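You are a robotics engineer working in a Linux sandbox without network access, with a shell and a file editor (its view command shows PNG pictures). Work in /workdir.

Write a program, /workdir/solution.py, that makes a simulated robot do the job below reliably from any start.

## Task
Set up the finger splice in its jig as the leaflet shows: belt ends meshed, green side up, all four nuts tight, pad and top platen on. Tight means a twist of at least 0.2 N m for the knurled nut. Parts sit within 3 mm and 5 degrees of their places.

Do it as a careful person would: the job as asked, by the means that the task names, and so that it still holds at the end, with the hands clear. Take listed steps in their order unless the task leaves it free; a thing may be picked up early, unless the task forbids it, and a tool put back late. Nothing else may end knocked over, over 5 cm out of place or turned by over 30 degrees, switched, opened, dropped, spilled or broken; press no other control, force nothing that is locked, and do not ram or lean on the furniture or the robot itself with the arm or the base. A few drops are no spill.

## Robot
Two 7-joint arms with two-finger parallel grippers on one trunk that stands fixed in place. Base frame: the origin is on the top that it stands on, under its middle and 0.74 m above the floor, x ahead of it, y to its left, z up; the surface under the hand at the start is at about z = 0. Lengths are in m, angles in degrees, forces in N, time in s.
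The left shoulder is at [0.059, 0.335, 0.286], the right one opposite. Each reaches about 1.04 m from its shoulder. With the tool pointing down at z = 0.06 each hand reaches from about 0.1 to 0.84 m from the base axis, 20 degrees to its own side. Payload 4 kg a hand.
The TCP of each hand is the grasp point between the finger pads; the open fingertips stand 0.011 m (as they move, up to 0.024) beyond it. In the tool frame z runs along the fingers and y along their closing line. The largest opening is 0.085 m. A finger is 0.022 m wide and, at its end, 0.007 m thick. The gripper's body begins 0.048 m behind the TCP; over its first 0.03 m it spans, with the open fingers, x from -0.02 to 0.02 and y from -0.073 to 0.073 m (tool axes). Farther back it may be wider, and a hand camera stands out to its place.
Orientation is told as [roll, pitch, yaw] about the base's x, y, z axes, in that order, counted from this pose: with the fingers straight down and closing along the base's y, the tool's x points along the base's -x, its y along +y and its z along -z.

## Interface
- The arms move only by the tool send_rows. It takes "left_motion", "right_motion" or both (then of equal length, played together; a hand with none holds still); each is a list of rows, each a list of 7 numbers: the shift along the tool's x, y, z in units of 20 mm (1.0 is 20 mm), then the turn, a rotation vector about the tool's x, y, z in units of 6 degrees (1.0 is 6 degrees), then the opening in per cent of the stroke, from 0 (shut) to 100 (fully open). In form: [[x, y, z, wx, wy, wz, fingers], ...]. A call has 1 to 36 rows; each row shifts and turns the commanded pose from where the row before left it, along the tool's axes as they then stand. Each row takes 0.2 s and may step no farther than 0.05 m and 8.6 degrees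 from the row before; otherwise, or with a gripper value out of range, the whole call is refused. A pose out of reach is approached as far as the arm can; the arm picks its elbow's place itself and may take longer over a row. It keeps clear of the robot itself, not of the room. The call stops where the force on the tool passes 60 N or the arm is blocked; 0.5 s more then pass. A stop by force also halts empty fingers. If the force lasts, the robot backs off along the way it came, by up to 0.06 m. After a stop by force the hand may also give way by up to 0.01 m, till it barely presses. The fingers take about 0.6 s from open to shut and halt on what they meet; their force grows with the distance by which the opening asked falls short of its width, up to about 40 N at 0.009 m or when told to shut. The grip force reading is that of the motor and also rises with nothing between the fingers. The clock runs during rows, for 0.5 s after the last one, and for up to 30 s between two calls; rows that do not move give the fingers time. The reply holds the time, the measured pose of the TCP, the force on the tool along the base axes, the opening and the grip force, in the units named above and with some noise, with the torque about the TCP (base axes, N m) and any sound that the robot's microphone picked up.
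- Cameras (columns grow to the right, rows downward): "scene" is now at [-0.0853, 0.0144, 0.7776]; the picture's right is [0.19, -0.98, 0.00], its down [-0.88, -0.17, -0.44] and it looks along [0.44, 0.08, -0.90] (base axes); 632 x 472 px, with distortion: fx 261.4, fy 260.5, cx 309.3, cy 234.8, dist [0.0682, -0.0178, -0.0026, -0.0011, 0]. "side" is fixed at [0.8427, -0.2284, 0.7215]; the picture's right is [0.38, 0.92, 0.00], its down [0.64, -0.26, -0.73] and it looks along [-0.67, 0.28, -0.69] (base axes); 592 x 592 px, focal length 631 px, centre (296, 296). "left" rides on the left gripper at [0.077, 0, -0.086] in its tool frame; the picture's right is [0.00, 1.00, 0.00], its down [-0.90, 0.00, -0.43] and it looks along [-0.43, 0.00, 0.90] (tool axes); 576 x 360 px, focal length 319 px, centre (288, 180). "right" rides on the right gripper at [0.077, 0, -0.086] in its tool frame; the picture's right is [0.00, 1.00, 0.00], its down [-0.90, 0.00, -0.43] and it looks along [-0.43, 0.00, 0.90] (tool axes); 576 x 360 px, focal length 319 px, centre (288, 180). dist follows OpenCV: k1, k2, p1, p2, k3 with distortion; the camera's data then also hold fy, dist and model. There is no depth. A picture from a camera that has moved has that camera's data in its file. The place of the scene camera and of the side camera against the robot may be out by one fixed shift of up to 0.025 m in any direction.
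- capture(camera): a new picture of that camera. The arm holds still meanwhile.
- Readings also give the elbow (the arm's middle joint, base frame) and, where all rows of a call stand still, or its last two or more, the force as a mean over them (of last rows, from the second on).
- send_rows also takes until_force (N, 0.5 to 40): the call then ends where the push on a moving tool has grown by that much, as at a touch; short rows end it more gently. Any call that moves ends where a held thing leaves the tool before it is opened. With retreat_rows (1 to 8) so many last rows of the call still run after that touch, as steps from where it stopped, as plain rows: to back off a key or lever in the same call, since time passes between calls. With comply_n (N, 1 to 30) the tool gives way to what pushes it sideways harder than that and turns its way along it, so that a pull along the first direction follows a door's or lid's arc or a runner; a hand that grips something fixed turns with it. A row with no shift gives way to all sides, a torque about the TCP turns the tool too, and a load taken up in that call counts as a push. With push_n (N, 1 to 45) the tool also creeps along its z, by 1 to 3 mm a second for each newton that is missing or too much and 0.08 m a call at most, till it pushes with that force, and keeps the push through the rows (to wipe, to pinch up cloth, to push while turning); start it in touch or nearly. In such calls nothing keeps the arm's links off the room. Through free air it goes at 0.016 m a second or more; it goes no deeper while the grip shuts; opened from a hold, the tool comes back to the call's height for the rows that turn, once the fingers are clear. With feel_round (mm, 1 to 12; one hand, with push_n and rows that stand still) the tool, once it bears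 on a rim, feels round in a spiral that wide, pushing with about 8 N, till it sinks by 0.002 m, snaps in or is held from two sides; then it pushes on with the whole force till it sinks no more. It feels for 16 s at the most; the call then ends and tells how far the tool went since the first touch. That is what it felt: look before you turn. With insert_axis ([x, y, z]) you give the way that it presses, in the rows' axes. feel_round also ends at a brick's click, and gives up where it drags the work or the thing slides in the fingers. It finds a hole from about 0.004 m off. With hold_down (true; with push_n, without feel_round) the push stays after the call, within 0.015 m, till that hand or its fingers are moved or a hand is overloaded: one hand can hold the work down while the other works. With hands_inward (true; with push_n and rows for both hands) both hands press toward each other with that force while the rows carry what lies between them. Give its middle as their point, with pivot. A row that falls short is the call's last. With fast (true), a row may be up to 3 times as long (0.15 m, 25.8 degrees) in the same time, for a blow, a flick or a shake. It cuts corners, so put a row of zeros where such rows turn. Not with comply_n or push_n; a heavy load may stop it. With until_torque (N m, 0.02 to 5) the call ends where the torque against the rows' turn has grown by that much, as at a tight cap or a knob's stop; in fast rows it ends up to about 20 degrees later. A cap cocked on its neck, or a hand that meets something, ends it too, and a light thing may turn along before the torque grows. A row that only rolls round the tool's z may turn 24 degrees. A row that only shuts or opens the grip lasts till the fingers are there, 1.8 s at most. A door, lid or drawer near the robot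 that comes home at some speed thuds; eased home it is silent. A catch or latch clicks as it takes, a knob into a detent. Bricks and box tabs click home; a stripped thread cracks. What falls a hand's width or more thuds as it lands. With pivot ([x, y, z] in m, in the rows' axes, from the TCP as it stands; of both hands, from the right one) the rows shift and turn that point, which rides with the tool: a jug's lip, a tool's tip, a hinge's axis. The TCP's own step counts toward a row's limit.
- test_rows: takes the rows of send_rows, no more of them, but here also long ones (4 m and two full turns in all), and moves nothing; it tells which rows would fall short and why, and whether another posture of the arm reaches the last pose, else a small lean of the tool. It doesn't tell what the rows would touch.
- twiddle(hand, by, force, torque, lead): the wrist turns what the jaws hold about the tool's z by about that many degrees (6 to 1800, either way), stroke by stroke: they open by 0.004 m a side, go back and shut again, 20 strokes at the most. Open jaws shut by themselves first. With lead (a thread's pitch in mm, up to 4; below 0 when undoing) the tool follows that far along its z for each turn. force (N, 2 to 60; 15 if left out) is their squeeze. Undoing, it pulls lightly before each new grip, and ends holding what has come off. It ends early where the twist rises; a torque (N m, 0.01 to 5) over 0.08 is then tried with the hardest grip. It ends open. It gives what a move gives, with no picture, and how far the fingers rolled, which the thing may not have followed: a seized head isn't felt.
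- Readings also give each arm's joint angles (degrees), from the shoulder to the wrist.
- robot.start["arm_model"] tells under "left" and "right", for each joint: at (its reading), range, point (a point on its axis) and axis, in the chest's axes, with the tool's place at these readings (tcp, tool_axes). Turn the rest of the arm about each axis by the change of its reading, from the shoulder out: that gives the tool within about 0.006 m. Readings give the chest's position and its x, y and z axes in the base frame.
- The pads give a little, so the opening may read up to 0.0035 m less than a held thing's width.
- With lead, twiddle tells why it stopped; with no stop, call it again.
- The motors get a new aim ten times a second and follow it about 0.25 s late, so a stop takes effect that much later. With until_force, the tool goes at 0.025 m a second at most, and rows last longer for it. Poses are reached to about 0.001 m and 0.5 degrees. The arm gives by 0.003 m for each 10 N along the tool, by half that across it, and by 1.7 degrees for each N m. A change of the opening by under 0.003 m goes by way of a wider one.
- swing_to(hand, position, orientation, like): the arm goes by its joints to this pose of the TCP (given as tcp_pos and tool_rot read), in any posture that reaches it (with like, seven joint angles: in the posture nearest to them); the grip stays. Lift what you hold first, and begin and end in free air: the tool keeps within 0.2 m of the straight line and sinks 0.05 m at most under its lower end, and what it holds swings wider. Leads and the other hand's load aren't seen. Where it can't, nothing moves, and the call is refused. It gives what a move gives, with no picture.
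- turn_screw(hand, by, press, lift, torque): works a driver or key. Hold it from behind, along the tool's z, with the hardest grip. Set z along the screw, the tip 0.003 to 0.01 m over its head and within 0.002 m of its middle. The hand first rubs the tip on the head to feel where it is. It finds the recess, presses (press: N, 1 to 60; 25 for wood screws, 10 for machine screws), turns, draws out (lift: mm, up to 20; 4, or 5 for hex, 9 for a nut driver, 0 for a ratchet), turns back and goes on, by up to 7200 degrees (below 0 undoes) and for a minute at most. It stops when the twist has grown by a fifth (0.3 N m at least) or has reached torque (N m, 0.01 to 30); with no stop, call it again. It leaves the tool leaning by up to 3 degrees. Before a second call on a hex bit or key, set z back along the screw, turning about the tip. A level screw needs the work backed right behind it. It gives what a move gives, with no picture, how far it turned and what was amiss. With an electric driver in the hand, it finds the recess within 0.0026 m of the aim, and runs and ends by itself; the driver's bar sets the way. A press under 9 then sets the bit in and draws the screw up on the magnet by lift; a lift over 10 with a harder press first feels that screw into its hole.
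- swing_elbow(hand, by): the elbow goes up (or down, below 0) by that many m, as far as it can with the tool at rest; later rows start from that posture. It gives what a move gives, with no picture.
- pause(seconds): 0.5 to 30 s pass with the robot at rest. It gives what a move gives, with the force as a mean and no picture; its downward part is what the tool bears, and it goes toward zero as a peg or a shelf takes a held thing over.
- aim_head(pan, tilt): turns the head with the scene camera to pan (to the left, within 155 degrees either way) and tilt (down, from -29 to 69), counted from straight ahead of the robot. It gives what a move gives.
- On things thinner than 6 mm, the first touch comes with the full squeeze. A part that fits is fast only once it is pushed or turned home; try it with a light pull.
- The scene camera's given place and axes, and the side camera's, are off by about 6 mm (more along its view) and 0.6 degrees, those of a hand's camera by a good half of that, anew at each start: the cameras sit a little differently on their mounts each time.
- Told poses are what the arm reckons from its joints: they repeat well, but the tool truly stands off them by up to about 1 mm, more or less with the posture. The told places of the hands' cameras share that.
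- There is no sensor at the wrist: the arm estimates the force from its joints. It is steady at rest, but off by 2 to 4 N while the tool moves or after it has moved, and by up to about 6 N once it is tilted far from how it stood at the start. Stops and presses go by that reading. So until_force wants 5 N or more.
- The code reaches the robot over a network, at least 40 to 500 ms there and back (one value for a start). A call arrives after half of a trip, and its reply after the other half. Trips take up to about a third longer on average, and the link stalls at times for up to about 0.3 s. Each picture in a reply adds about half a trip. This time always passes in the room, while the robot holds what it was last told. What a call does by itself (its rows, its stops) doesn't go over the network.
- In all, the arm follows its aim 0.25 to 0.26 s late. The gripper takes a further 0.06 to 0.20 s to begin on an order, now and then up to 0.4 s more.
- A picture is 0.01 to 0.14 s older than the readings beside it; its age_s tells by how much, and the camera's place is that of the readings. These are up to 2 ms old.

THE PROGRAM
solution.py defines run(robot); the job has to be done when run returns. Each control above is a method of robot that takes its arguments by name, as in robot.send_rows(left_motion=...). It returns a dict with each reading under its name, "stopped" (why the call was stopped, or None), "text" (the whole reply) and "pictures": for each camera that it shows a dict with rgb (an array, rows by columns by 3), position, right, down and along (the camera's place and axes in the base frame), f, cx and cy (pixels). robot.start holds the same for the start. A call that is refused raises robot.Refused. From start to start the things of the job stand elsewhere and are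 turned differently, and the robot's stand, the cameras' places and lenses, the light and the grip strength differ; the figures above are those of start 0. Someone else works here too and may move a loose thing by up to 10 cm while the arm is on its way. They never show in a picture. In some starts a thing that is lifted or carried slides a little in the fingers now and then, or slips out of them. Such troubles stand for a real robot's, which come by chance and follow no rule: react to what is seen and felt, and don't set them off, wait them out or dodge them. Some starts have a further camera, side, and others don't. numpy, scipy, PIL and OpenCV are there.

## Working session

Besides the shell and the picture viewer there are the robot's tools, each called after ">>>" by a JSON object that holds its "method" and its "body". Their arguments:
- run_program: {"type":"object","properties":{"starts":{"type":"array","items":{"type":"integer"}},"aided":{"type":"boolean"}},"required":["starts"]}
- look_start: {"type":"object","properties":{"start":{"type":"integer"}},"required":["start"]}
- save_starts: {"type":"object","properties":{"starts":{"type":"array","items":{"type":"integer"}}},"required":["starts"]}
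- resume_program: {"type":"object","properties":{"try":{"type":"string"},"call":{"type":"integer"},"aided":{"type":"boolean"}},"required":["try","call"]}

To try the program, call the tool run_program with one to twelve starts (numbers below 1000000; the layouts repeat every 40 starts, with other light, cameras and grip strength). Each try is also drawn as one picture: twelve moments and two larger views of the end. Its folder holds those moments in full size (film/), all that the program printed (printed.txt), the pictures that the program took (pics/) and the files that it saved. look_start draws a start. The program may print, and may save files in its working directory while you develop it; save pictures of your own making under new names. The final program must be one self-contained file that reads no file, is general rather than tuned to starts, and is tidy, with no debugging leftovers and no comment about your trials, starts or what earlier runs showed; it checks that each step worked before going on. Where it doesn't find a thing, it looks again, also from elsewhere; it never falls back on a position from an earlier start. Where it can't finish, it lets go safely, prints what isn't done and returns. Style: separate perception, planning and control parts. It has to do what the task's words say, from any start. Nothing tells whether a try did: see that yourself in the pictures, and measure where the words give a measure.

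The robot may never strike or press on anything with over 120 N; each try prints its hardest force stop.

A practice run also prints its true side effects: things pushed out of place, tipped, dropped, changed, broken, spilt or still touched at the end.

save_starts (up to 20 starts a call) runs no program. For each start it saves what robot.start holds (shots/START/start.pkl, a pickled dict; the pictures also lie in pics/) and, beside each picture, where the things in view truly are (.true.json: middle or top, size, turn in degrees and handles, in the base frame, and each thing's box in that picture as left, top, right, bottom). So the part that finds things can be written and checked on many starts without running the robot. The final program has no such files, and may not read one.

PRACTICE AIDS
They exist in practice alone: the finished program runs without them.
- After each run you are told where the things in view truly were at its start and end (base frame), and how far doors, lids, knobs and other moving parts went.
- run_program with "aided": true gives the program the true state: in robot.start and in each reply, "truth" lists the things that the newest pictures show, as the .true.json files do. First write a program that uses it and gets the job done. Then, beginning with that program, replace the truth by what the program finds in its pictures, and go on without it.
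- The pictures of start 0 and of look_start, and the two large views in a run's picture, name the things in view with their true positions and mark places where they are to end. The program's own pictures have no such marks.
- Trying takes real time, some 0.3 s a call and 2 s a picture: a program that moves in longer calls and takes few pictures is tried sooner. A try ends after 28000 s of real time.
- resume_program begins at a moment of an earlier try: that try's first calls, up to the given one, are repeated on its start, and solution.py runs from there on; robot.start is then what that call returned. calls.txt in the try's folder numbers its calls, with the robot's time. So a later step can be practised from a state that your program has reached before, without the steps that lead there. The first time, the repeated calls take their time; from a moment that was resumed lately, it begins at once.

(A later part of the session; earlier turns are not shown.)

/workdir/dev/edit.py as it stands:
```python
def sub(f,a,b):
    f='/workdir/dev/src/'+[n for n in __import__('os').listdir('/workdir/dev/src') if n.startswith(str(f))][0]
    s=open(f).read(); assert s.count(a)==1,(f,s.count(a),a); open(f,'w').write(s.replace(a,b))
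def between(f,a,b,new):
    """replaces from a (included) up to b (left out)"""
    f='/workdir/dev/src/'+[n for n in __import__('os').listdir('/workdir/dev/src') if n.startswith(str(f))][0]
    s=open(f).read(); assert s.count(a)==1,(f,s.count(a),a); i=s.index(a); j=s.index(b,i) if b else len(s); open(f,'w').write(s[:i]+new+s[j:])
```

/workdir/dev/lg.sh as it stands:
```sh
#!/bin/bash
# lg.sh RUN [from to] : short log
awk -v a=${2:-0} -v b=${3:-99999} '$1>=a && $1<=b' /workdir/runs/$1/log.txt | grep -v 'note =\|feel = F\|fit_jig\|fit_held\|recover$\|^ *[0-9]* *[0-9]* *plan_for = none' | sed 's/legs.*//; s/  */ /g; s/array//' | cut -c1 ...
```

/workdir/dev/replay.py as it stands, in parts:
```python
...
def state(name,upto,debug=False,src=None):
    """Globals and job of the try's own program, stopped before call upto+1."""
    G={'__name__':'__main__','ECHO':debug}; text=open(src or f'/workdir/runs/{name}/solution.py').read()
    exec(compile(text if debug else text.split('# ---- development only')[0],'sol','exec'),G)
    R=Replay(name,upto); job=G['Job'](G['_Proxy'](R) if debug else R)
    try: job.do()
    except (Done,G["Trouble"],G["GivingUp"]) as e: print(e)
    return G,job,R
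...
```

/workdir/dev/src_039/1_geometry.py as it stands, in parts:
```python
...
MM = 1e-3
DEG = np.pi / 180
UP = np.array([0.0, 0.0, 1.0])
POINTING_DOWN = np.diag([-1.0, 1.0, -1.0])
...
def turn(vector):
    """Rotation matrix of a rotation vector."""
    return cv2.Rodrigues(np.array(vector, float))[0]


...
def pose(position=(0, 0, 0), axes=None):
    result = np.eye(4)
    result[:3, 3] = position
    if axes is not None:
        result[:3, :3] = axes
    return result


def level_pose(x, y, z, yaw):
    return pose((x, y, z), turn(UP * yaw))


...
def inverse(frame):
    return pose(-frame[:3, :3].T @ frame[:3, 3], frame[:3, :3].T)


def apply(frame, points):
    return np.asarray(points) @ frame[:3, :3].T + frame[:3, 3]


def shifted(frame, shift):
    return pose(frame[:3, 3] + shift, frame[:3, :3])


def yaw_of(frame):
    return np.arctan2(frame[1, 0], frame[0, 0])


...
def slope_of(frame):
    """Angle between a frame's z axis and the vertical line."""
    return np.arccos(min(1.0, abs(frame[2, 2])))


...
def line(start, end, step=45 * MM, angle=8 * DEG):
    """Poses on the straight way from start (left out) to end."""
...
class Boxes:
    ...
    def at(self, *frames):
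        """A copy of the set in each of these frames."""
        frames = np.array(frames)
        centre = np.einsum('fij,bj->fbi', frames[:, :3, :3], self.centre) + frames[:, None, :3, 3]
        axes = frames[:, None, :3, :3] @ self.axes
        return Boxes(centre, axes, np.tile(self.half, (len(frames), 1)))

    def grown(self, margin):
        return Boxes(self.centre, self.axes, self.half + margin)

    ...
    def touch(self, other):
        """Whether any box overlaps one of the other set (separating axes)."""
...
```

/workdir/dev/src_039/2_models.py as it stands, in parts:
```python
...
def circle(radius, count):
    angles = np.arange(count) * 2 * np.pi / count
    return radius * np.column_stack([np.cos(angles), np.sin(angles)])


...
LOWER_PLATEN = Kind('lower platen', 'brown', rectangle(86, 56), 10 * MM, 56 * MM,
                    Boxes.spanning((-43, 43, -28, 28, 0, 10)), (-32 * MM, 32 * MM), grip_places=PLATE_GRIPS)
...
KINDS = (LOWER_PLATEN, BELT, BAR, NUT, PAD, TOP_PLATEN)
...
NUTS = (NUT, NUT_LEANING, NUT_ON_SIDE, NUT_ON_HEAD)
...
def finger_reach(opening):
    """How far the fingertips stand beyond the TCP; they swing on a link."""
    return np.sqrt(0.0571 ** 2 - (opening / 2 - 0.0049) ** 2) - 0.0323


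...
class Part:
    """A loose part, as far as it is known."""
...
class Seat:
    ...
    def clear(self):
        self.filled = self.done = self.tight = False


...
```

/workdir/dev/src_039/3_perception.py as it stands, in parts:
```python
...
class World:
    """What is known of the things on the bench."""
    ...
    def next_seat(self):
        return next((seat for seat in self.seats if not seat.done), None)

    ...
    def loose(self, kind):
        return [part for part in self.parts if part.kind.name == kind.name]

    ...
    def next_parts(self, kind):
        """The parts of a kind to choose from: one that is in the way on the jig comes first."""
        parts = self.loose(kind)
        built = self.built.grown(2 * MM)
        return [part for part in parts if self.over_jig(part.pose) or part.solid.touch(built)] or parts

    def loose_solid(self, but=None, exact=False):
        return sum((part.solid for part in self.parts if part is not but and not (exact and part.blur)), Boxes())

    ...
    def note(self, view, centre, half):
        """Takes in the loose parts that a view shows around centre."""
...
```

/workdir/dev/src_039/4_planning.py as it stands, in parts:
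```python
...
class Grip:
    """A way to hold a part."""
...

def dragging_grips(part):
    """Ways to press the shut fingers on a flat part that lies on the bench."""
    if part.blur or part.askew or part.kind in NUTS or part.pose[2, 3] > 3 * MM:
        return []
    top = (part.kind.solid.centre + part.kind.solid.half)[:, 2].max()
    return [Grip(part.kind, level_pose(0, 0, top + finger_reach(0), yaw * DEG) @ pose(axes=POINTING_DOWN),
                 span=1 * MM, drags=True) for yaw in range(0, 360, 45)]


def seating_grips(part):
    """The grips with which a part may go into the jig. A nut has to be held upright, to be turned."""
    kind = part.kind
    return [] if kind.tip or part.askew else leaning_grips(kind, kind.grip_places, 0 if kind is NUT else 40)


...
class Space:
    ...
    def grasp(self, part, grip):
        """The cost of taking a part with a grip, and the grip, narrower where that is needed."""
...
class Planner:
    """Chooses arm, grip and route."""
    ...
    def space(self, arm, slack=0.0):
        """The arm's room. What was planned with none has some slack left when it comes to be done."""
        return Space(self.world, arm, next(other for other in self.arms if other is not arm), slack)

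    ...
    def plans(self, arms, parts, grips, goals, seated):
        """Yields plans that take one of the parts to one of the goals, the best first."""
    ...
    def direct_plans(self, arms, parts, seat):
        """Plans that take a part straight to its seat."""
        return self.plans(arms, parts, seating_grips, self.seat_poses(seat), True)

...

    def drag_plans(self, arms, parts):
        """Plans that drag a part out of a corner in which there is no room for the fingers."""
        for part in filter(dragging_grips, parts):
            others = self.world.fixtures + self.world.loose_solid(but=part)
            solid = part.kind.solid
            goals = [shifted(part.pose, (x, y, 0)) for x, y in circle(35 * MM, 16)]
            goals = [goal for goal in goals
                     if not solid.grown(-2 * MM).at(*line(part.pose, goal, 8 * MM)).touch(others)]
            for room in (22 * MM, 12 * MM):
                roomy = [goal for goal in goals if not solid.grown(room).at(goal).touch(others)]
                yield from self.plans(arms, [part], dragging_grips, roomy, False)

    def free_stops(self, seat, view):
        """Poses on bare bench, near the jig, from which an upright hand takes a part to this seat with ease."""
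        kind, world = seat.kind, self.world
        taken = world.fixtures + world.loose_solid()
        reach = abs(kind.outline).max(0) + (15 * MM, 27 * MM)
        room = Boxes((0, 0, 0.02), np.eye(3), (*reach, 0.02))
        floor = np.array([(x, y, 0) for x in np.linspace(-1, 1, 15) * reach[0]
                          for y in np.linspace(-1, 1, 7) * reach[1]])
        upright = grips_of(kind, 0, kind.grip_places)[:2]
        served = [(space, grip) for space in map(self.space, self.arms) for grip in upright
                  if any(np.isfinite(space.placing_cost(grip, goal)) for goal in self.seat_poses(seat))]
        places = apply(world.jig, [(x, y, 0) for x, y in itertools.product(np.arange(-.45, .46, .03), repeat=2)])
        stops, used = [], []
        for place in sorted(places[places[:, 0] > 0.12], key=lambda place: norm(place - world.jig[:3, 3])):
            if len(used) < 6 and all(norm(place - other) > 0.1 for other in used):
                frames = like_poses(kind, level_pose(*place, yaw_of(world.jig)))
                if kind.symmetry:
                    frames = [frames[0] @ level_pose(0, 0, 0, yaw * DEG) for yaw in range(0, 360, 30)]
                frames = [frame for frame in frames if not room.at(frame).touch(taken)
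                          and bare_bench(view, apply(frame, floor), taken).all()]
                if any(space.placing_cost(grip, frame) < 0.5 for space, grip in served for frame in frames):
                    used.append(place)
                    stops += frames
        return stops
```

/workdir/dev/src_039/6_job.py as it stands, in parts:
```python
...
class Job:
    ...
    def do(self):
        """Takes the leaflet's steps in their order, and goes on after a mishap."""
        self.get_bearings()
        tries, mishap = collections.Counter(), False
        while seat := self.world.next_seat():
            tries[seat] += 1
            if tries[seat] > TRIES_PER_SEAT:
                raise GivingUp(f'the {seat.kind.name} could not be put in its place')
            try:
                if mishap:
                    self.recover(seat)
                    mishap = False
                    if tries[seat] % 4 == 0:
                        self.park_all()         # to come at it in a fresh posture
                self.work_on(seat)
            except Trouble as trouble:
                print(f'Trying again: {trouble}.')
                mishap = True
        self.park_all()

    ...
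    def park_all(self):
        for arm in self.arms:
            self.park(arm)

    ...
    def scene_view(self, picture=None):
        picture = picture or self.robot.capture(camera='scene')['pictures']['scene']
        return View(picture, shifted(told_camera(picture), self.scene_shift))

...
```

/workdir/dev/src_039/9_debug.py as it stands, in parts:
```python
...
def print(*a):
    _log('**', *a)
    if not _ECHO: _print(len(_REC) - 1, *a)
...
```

View /tmp/b.png

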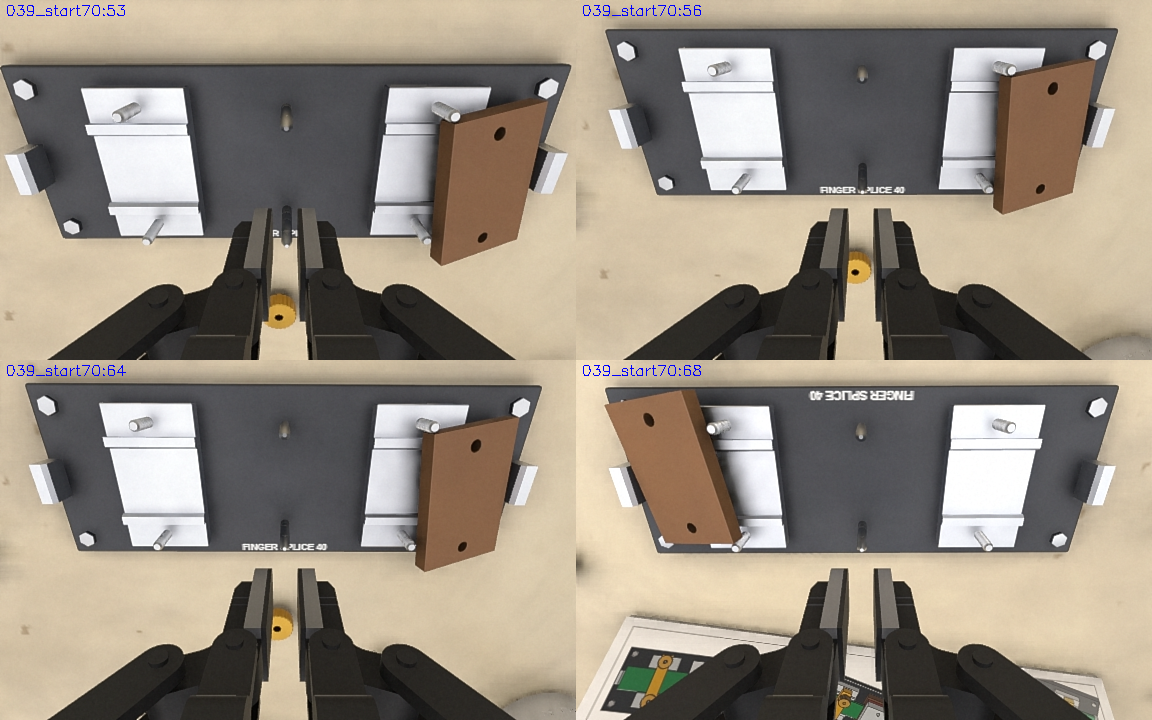

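View /tmp/a.png

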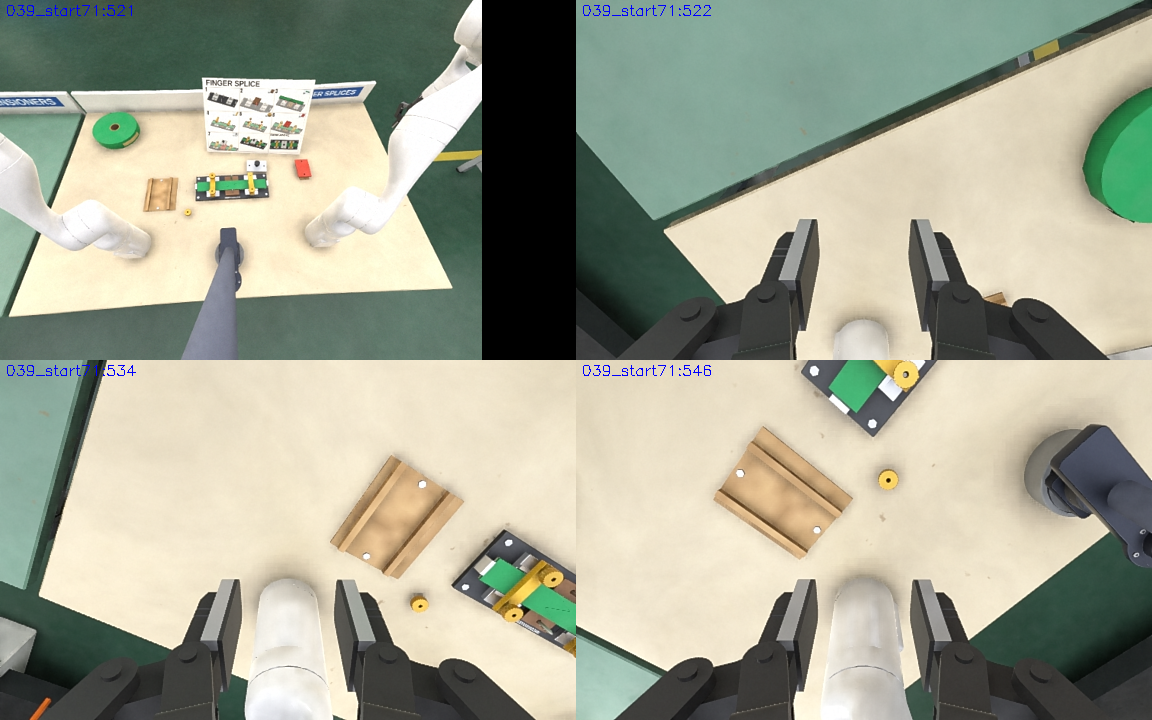

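```bash
cd /workdir/dev; ./lg.sh 039_start71 180 515 200 | grep "plan_for\|work_on\|\*\*" | head -40; python3 - <<'E'
import replay,numpy as np
np.set_printoptions(precision=1,suppress=True,linewidth=200)
G,job,R=replay.state('039_start71',548)
w=job.world
for p in w.parts: print(p.kind.name,p.pose[:3,3]*1000,p.blur*1000)
print([ (s.kind.name[:3],s.filled) for s in w.seats], w.mislaid and w.mislaid.name)
print('next',[p.pose[:3,3]*1000 for p in w.next_parts(G['NUT'])])
print('fail',[f[:3,3]*1000 for f in job.planner.failures])
seat=w.next_seat(); parts=w.loose(G['NUT'])
for arm in job.arms:
    sp=job.planner.space(arm)
    print(arm.side,[round(sp.grasp(parts[0],g)[0],2) for g in G['seating_grips'](parts[0])])
print(len(list(job.planner.direct_plans(job.arms,parts,seat))))
for c in R.rec[503:549]:
    if c[0]=='test_rows': print(list(c[1]),(c[2] if isinstance(c[2],str) else c[2]['text'])[:200])
E
```

```text
181 328 plan_for = right seat [150.2 -20.2 0.8 0. 0. 60.3] lean 0 play 0.007 at [ 0. 0. 27.] 
184 330 plan_for = right seat [150.4 -19.9 -0. 0. -0. 60.5] lean 0 play 0.007 at [ 0. 0. 27.] 
203 358 work_on ===== clamp bar real 595
206 364 plan_for = left seat [400.7 319.4 0. 0. 0. 174. ] lean 0 play 0.007 at [ 0. 0. 27.] 
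209 368 plan_for = left seat [394.8 325.5 -0. 0. 0. 174.5] lean 0 play 0.007 at [ 0. 0. 27.] 
229 398 work_on ===== nut real 644
230 398 plan_for = left seat [ 184.2 -159.9 -0. -0. -0. 0. ] lean 0 play 0.007 at [ 0. 0. 29.] 
233 402 plan_for = left seat [ 184.1 -160.3 0. -0. -0. 0. ] lean 0 play 0.007 at [ 0. 0. 29.] 
259 534 work_on ===== nut real 825
261 537 plan_for = left seat [479. 301.6 -0. 0. 0. -0. ] lean 0 play 0.007 at [ 0. 0. 29.] 
266 549 plan_for = left seat [478.9 301.9 -0. 0. -0. -0. ] lean 0 play 0.007 at [ 0. 0. 29.] 
326 621 ** Trying again: the nut did not go into its place.
337 637 work_on ===== nut real 963
339 639 plan_for = left seat [357.8 160.6 -0. 0. -0. -0. ] lean 0 play 0.007 at [ 0. 0. 29.] 
342 642 plan_for = left seat [357.5 160.7 -0. -0. -0. 0. ] lean 0 play 0.007 at [ 0. 0. 29.] 
423 879 work_on ===== nut real 1289
425 881 plan_for = left seat [354.6 331.2 0. 0. 0. 0. ] lean 0 play 0.007 at [ 0. 0. 29.] 
431 890 plan_for = right FETCH [ 54.9 -464.6 0. 0. 0. 0. ] lean 30 play 0.007 at [ 2. -6. 32.] 
436 900 plan_for = right FETCH [ 57.7 -467.2 -0. 0. 0. 0. ] lean 30 play 0.007 at [ 3. -5. 32.] 
455 942 work_on ===== nut real 1364
458 949 plan_for = left seat [ 269.8 -230.3 -0.2 0. 0. 30.1] lean 0 play 0.007 at [ 0. 0. 29.] 
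461 955 plan_for = left seat [ 268.7 -230.8 -0. -0. -0. 0. ] lean 0 play 0.007 at [ 0. 0. 29.] 
469 969 ** Trying again: the nut slipped out of the left hand.
472 972 work_on ===== nut real 1400
473 972 plan_for = left seat [ 255.3 -236.4 -0. -0. -0. 0. ] lean 0 play 0.007 at [ 0. 0. 29.] 
476 974 plan_for = left seat [ 255.2 -236.2 -0. -0. 0. -0. ] lean 0 play 0.007 at [ 0. 0. 29.] 
504 1118 work_on ===== nut real 1607
514 1131 plan_for = right seat [ 344.5 -714.3 0. 0. 0. 0. ] lean 0 play 0.007 at [ 0. 0. 29.] 
Trying again: the belt end slipped out of the left hand.
Trying again: the clamp bar slipped out of the right hand.
Trying again: the clamp bar slipped out of the right hand.
Trying again: the nut did not go into its place.
Trying again: the nut slipped out of the left hand.
replay ends at 549: swing_elbow
nut [166.7 154.7   0. ] 0.0
pad [ 340.1 -330.    12. ] 0.0
clamp bar [193.2 127.9  22.9] 0.0
top platen [ 364.  -133.4   -0. ] 0.0
[('low', True), ('bel', np.True_), ('bel', True), ('cla', True), ('cla', True), ('nut', True), ('nut', True), ('nut', True), ('nut', False), ('pad', False), ('top', False)] None
next [array([166.7, 154.7,   0. ])]
fail [array([334.9, -63.3,  39.4]), array([354.6, 331.2,  29.3]), array([ 268.7, -230.8,   29.3]), array([ 344.5, -714.3,   29.3]), array([ 463.5, -740.5,   29.3]), array([470.2, 691.7,  29.3])]
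left [inf, inf, inf, inf, inf, inf, inf, inf, inf, inf, inf, inf, inf, inf, inf, inf, inf, inf, inf, inf, inf, inf, inf, inf]
right [np.float64(inf), np.float64(inf), np.float64(inf), np.float64(inf), np.float64(inf), np.float64(inf), np.float64(inf), np.float64(inf), np.float64(inf), np.float64(inf), np.float64(inf), np.float64(inf), np.float64(inf), np.float64(inf), np.float64(inf), np.float64(inf), np.float64(inf), np.float64(inf), np.float64(inf), np.float64(inf), np.float64(inf), np.float64(inf), np.float64(inf), np.float64(inf)]
0
['left_motion'] every row is in reach
['left_motion'] every row is in reach
['right_motion'] every row is in reach
['right_motion'] every row is in reach
['right_motion'] every row is in reach
['left_motion'] every row is in reach
['left_motion'] every row is in reach
['left_motion'] every row is in reach
['right_motion'] every row is in reach
['right_motion'] every row is in reach
['left_motion'] every row is in reach
```

```bash
cd /workdir/dev; grep -n "def grown" -A4 src/1_geometry.py; grep -n "def levelled" -A4 src/1_geometry.py; cat resume.py; python3 - <<'E'
from edit import *
sub(6,'''        self.park_all()
        yield self.world.note(self.scene_view(), self.world.jig[:3, 3], 0.7)
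''','''        self.park_all()
        self.world.parts.clear()        # what was known has led nowhere, and may be wrong
        yield self.world.note(self.scene_view(), self.world.jig[:3, 3], 0.7)
''')
between(4,'def dragging_grips(part):','def seating_grips(part):','''def dragging_grips(part):
    """Ways to press the shut fingers on a flat part."""
    if part.blur or part.kind in NUTS or slope_of(part.pose) > 30 * DEG:
        return []
    solid = part.kind.solid
    point = apply(part.pose, UP * (solid.centre + solid.half)[:, 2].max()) + UP * finger_reach(0)
    tools = [level_pose(*point, yaw * DEG) @ pose(axes=POINTING_DOWN) for yaw in range(0, 360, 45)]
    return [Grip(part.kind, inverse(part.pose) @ tool, span=1 * MM, drags=True) for tool in tools]


''')
between(4,'    def drag_plans(self, arms, parts):','    def free_stops(self, seat, view):','''    def drag_plans(self, arms, parts):
        """Plans that drag a part for which the fingers have no room: into the open, else toward the jig's side."""
        def aside(frame):
            return abs((inverse(self.world.jig) @ frame)[1, 3])

        for part in filter(dragging_grips, parts):
            others = self.world.fixtures + self.world.loose_solid(but=part)
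            solid, heading = part.kind.solid, turn(UP * yaw_of(part.pose))
            goals = [shifted(part.pose, heading @ (x, y, 0)) for x, y in circle(35 * MM, 16)]
            goals = [goal for goal in goals
                     if not solid.grown(-2.4 * MM).at(*line(part.pose, goal, 8 * MM)).touch(others)]
            for room in (22 * MM, 12 * MM):
                roomy = [goal for goal in goals if not solid.grown(room).at(goal).touch(others)]
                yield from self.plans(arms, [part], dragging_grips, roomy, False)
            outward = [goal for goal in goals if aside(goal) > aside(part.pose) + 15 * MM]
            yield from self.plans(arms, [part], dragging_grips, outward, False)

''')
E
./build.sh; grep -c "def seating_grips\|def free_stops" src/4_planning.py; python3 - <<'E'
import replay,numpy as np
np.set_printoptions(precision=1,suppress=True,linewidth=200)
from lib import *
G,job,R=replay.state('039_start70',56)
w=World(); w.jig,w.leaflet=job.world.jig,job.world.leaflet
KS={k.name:k for k in KINDS}
for upto in(53,56,64,68):
    G,job,R=replay.state('039_start70',upto)
    w.parts=[Part(KS[p.kind.name],p.pose,p.blur) for p in job.world.parts]
    P=Planner(w,job.arms); parts=w.next_parts(LOWER_PLATEN)
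    print(upto,[((inverse(w.jig)@p.pose)[:3,3]/MM,round(slope_of(p.pose)/DEG),p.blur) for p in parts])
    for pl in P.drag_plans(job.arms,parts): print('  ',pl.arm.side,(inverse(w.jig)@pl.goal)[:3,3]/MM); break
E
```

```text
142:    def grown(self, margin):
143-        return Boxes(self.centre, self.axes, self.half + margin)
144-
145-    def in_front(self, eye):
146-        """A small copy close to the eye, which hides all that is seen before or behind the set."""
72:def levelled(frame):
73-    return level_pose(*frame[:3, 3], yaw_of(frame))
74-
75-
76-def slope_of(frame):
"""resume.py RUN:CALL:FILLED[:UPTO] ... appends a resume hook to solution.py (after build.sh [inject N])."""
from views import *
import base64
cases={}
for a in sys.argv[1:]:
    run,n,filled,*upto=a.split(':'); n=int(n); c=ctx(run); rec=c['rec']
    start={k:v for k,v in rec[0][2].items() if k!='text'}
    for p in start['pictures'].values(): p.pop('file',None)
    side=next(s for i in range(n,0,-1) for s in ('left','right') if f'{s}_motion' in rec[i][1] and rec[i][0]=='send_rows')
    cases[a]=dict(start=start,side=side,at=rec[n][2][f'{side}_tcp_pos'],filled=int(filled),upto=int(upto[0]) if upto else int(filled)+1,**{k:c[k] for k in('mount','tint','jig','leaflet','shift')})
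    print(a,side,rec[n][0],rec[n][2]['t'])
open('/workdir/solution.py','a').write('''
import base64 as _b64
_CASES = _pickle.loads(_b64.b64decode(%r))
_run0 = _run
def _run(robot):
    name, case = min(_CASES.items(), key=lambda c: norm(np.subtract(c[1]['at'], robot.start[c[1]['side'] + '_tcp_pos'])))
    _log('RESUME', name)
    robot.start = {**case['start'], **{k: v for k, v in robot.start.items() if k != 'pictures'}}
    def bearings(job):
        w = job.world; w.jig, w.leaflet, job.scene_shift = case['jig'], case['leaflet'], case['shift']
        for a in job.arms: a.mount, a.tint, a.parked = case['mount'][a.side], case['tint'][a.side], a.side != case['side']; a.jaws = a.width
        for s in w.seats[:case['filled']]: s.filled = s.done = True
        w.note(job.scene_view(), w.jig[:3, 3], 0.6)
    Job.get_bearings = bearings
    work, first = Job.work_on, [1]
    def work_on(job, seat):
        if first: first.pop(); raise Trouble('RESUMED')
        if job.world.seats.index(seat) >= case['upto']: print('DEV done'); job.world.seats = []; return
        work(job, seat)
    Job.work_on = work_on
    def no_run_down(job, seat):
        arm = next(a for a in job.arms if not a.parked); arm.rise(max(0.001, 0.1 - arm.tool[2, 3]))
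    Job.run_down = no_run_down
    _run0(robot)
'''%base64.b64encode(pickle.dumps(cases)).decode())
2400 lines
2
Trying again: the lower platen slipped out of the right hand.
replay ends at 57: capture
Trying again: the lower platen slipped out of the right hand.
replay ends at 54: test_rows
53 [(array([-108.58,    7.81,   21.87]), 17, 0.0)]
   right [-113.11   42.52   21.87]
Trying again: the lower platen slipped out of the right hand.
replay ends at 57: capture
56 [(array([-108.18,    7.23,   22.23]), 17, 0.0)]
   right [-112.78   41.93   22.23]
Trying again: the lower platen slipped out of the right hand.
replay ends at 65: capture
64 [(array([-108.19,    7.86,   21.69]), 17, 0.0)]
   right [-112.72   42.56   21.69]
Trying again: the lower platen slipped out of the right hand.
replay ends at 69: swing_elbow
68 [(array([-107.92,    7.32,   22.07]), 18, 0.0)]
   right [-112.66   42.     22.07]
```

```bash
cd /workdir/dev; ls; wc -l src/*; cat resume.py; cat build.sh
```

```text
a.png
b.png
base0.py
base1.py
beltviews.pkl
build.sh
calls_022_start15.pkl
calls_022_start30.pkl
calls_022_start36.pkl
calls_022_start37.pkl
calls_022_start38.pkl
calls_022_start39.pkl
cams.pkl
cams2.pkl
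caps.py
cases.txt
col.py
collect.py
edit.py
jigs.pkl
kin0.py
lg.sh
lib.py
lint.py
look.py
lt.sh
m1.png
m2.png
measure.py
mont.py
nutviews.pkl
ov.py
ov2.py
p1.txt
p2.txt
replay.py
resume.py
resume2.py
show.py
sits.pkl
sits2.pkl
src
src_012
src_013
src_014
src_021
src_022
src_037
src_038
src_039
stress.py
sweep.py
sweep2.py
t_bar.py
t_beltviews.py
t_bw.py
t_calls.py
t_cam.py
t_cmd.py
t_f.py
t_fit.py
t_g.py
t_g2.py
t_h.py
t_held.py
t_held2.py
t_knurl.py
t_knurl2.py
t_l.py
t_n.py
t_n2.py
t_nut.py
t_pad.py
t_pad2.py
t_plan.py
t_rail.py
t_room.py
t_scene.py
t_sits.py
t_tfc.py
t_true.py
t_why.py
t_wind.py
tail_t.py
truth.py
views.py
   176 src/1_geometry.py
   204 src/2_models.py
   731 src/3_perception.py
   454 src/4_planning.py
   161 src/5_control.py
   549 src/6_job.py
   119 src/9_debug.py
  2394 total
"""resume.py RUN:CALL:FILLED[:UPTO] ... appends a resume hook to solution.py (after build.sh [inject N])."""
from views import *
import base64
cases={}
for a in sys.argv[1:]:
    run,n,filled,*upto=a.split(':'); n=int(n); c=ctx(run); rec=c['rec']
    start={k:v for k,v in rec[0][2].items() if k!='text'}
    for p in start['pictures'].values(): p.pop('file',None)
    side=next(s for i in range(n,0,-1) for s in ('left','right') if f'{s}_motion' in rec[i][1] and rec[i][0]=='send_rows')
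    cases[a]=dict(start=start,side=side,at=rec[n][2][f'{side}_tcp_pos'],filled=int(filled),upto=int(upto[0]) if upto else int(filled)+1,**{k:c[k] for k in('mount','tint','jig','leaflet','shift')})
    print(a,side,rec[n][0],rec[n][2]['t'])
open('/workdir/solution.py','a').write('''
import base64 as _b64
_CASES = _pickle.loads(_b64.b64decode(%r))
_run0 = _run
def _run(robot):
    name, case = min(_CASES.items(), key=lambda c: norm(np.subtract(c[1]['at'], robot.start[c[1]['side'] + '_tcp_pos'])))
    _log('RESUME', name)
    robot.start = {**case['start'], **{k: v for k, v in robot.start.items() if k != 'pictures'}}
    def bearings(job):
        w = job.world; w.jig, w.leaflet, job.scene_shift = case['jig'], case['leaflet'], case['shift']
        for a in job.arms: a.mount, a.tint, a.parked = case['mount'][a.side], case['tint'][a.side], a.side != case['side']; a.jaws = a.width
        for s in w.seats[:case['filled']]: s.filled = s.done = True
        w.note(job.scene_view(), w.jig[:3, 3], 0.6)
    Job.get_bearings = bearings
    work, first = Job.work_on, [1]
    def work_on(job, seat):
        if first: first.pop(); raise Trouble('RESUMED')
        if job.world.seats.index(seat) >= case['upto']: print('DEV done'); job.world.seats = []; return
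        work(job, seat)
    Job.work_on = work_on
    def no_run_down(job, seat):
        arm = next(a for a in job.arms if not a.parked); arm.rise(max(0.001, 0.1 - arm.tool[2, 3]))
    Job.run_down = no_run_down
    _run0(robot)
'''%base64.b64encode(pickle.dumps(cases)).decode())
#!/bin/bash
# build.sh [final | inject N]
cd /workdir/dev/src
python3 - "$1" "$2" <<'P'
import glob,sys
parts=[open(f).read().rstrip('\n') for f in sorted(glob.glob('[1-6]_*.py'))]
s='\n\n\n'.join(parts)+'\n'
if sys.argv[1]!='final':
    d=open('9_debug.py').read()
    if sys.argv[1]=='inject': d=d.replace("globals().get('INJECT', 0)",sys.argv[2])
    s+=d
open('/workdir/solution.py','w').write(s); compile(s,'solution.py','exec'); print(len(s.splitlines()),'lines')
P
```

```bash
cd /workdir/dev; ./build.sh; python3 - 039_start70:49:0 < resume.py
```

```text
2400 lines
039_start70:49:0 right send_rows 90.2
```

>>> {"method": "resume_program", "body": {"try": "039_start70", "call": 49}}

```text
start 70: the program ran to its end; ended at 209 s after 73 calls; force stops 0; side effects: none; picture: runs/040_start70/film.png
truly, at the start (base frame, m): lower platen middle [0.317, -0.557, 0.005], turned 83.0 degrees; fingered belt end middle [0.268, 0.22, 0.017], turned -90.0 degrees; fingered belt end middle [0.342, 0.22, 0.017], turned -90.0 degrees; clamp bar middle [0.51, 0.257, 0.005], turned -143.0 degrees; clamp bar middle [0.384, -0.463, 0.005], turned -131.0 degrees; silicone pad middle [0.39, -0.38, 0.015], turned -90.0 degrees; top platen middle [0.193, -0.443, 0.019], turned -126.0 degrees; knurled nut middle [0.199, -0.064, 0.008], turned -137.0 degrees; knurled nut middle [0.323, 0.35, 0.008], turned -11.0 degrees; knurled nut middle [0.385, -0.3, 0.008], turned 77.0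 degrees; knurled nut middle [0.148, -0.165, 0.008], turned 44.0 degrees; leaflet middle [0.567, -0.075, 0.133], turned -100.0 degrees
truly, at the end (base frame, m): lower platen middle [0.32, -0.07, 0.015], turned -90.0 degrees; fingered belt end middle [0.268, 0.22, 0.017], turned -90.0 degrees; fingered belt end middle [0.342, 0.22, 0.017], turned -90.0 degrees; clamp bar middle [0.51, 0.257, 0.005], turned -143.0 degrees; clamp bar middle [0.384, -0.463, 0.005], turned -131.0 degrees; silicone pad middle [0.39, -0.38, 0.015], turned -90.0 degrees; top platen middle [0.193, -0.443, 0.019], turned -126.0 degrees; knurled nut middle [0.199, -0.064, 0.008], turned -137.0 degrees; knurled nut middle [0.323, 0.35, 0.008], turned -11.0 degrees; knurled nut middle [0.385, -0.3, 0.008], turned 77.0 degrees; knurled nut middle [0.148, -0.165, 0.008], turned 44.0 degrees
1 Trying again: RESUMED.
71 DEV done
73 The splice is set up.
```

```bash
cd /workdir/dev; ./lg.sh 040_start70 | head -90
```

```text
 0 90 RESUME 039_start70:49:0
 1 90 ** Trying again: RESUMED.
 4 96 best_fit = [ 0. 0. 0. 0. 0. -0.] 0.0 0
 4 96 sits = False
 5 96 exact = (([ 2.5, 3. , 2. , 17.2, 1.8, 7.7]), 0)
 8 100 exact = (([ 0.5, 2.5, 1.8, 17.3, 1.6, 7.8]), 0)
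 8 100 work_on ===== lower platen real 98
 10 100 plan_for = right FETCH [ 313. -177.4 21.8 17.3 1.6 7.8] lean 17 play 0.0 at [ 0. 7. 33.] 
 12 107 exact = (([-3.6, -2.9, 1.6, 16.9, 2.1, 7.9]), 0)
 14 107 plan_for = right FETCH [ 312.6 -177.4 21.6 16.9 2.1 7.9] lean 17 play 0.0 at [ 0. 7. 34.] 
 17 116 exact = (([ 0.2, 0. , 0.1, -0.4, -0.7, 0.3]), 0)
 18 118 feel = True [-0.3 -0. 7.4]
 22 125 work_on ===== lower platen real 131
 24 125 plan_for = right FETCH [ 277.9 -182.2 21.6 16.9 2.1 7.9] lean 10 play 0.007 at [ 1. 0. 24.] 
 29 137 plan_for = right FETCH [ 253.7 -198.9 12. 6.2 -13.7 25.1] lean 15 play 0.007 at [18. -0. 22.] 
 33 144 plan_for = right FETCH [ 253.4 -198.7 11.6 6.7 -14.2 25.2] lean 16 play 0.007 at [19. 0. 22.] 
 36 154 exact = (([-0.2, -0.2, -0.1, -0.1, 0.2, -0. ]), 0)
 38 159 shut = True 0.056
 46 171 feel = True [ 0.4 -0.4 15.6]
 49 176 work_on ===== lower platen real 194
 51 177 plan_for = right seat [200.6 20. -4.4 0. 0. 0.1] lean 0 play 0.007 at [ 0. 0. 22.] 
 54 178 plan_for = right seat [199.4 20.7 0. 0. 0. -0.2] lean 0 play 0.007 at [ 0. 0. 22.] 
 57 184 exact = (([ 0.1, -0.1, 0.1, -0. , 0.1, -0.1]), 0)
 59 187 shut = True 0.056
 68 200 lower = True [-0.3 0.6 -0.2]
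 71 204 best_fit = [ 0.5 -0.4 -0.5 -0. -0.6 0.1] 0.94 83
 71 204 sits = True
 71 204 ** DEV done
 73 209 ** The splice is set up.
 73 209 END real 234 cpu 26
```

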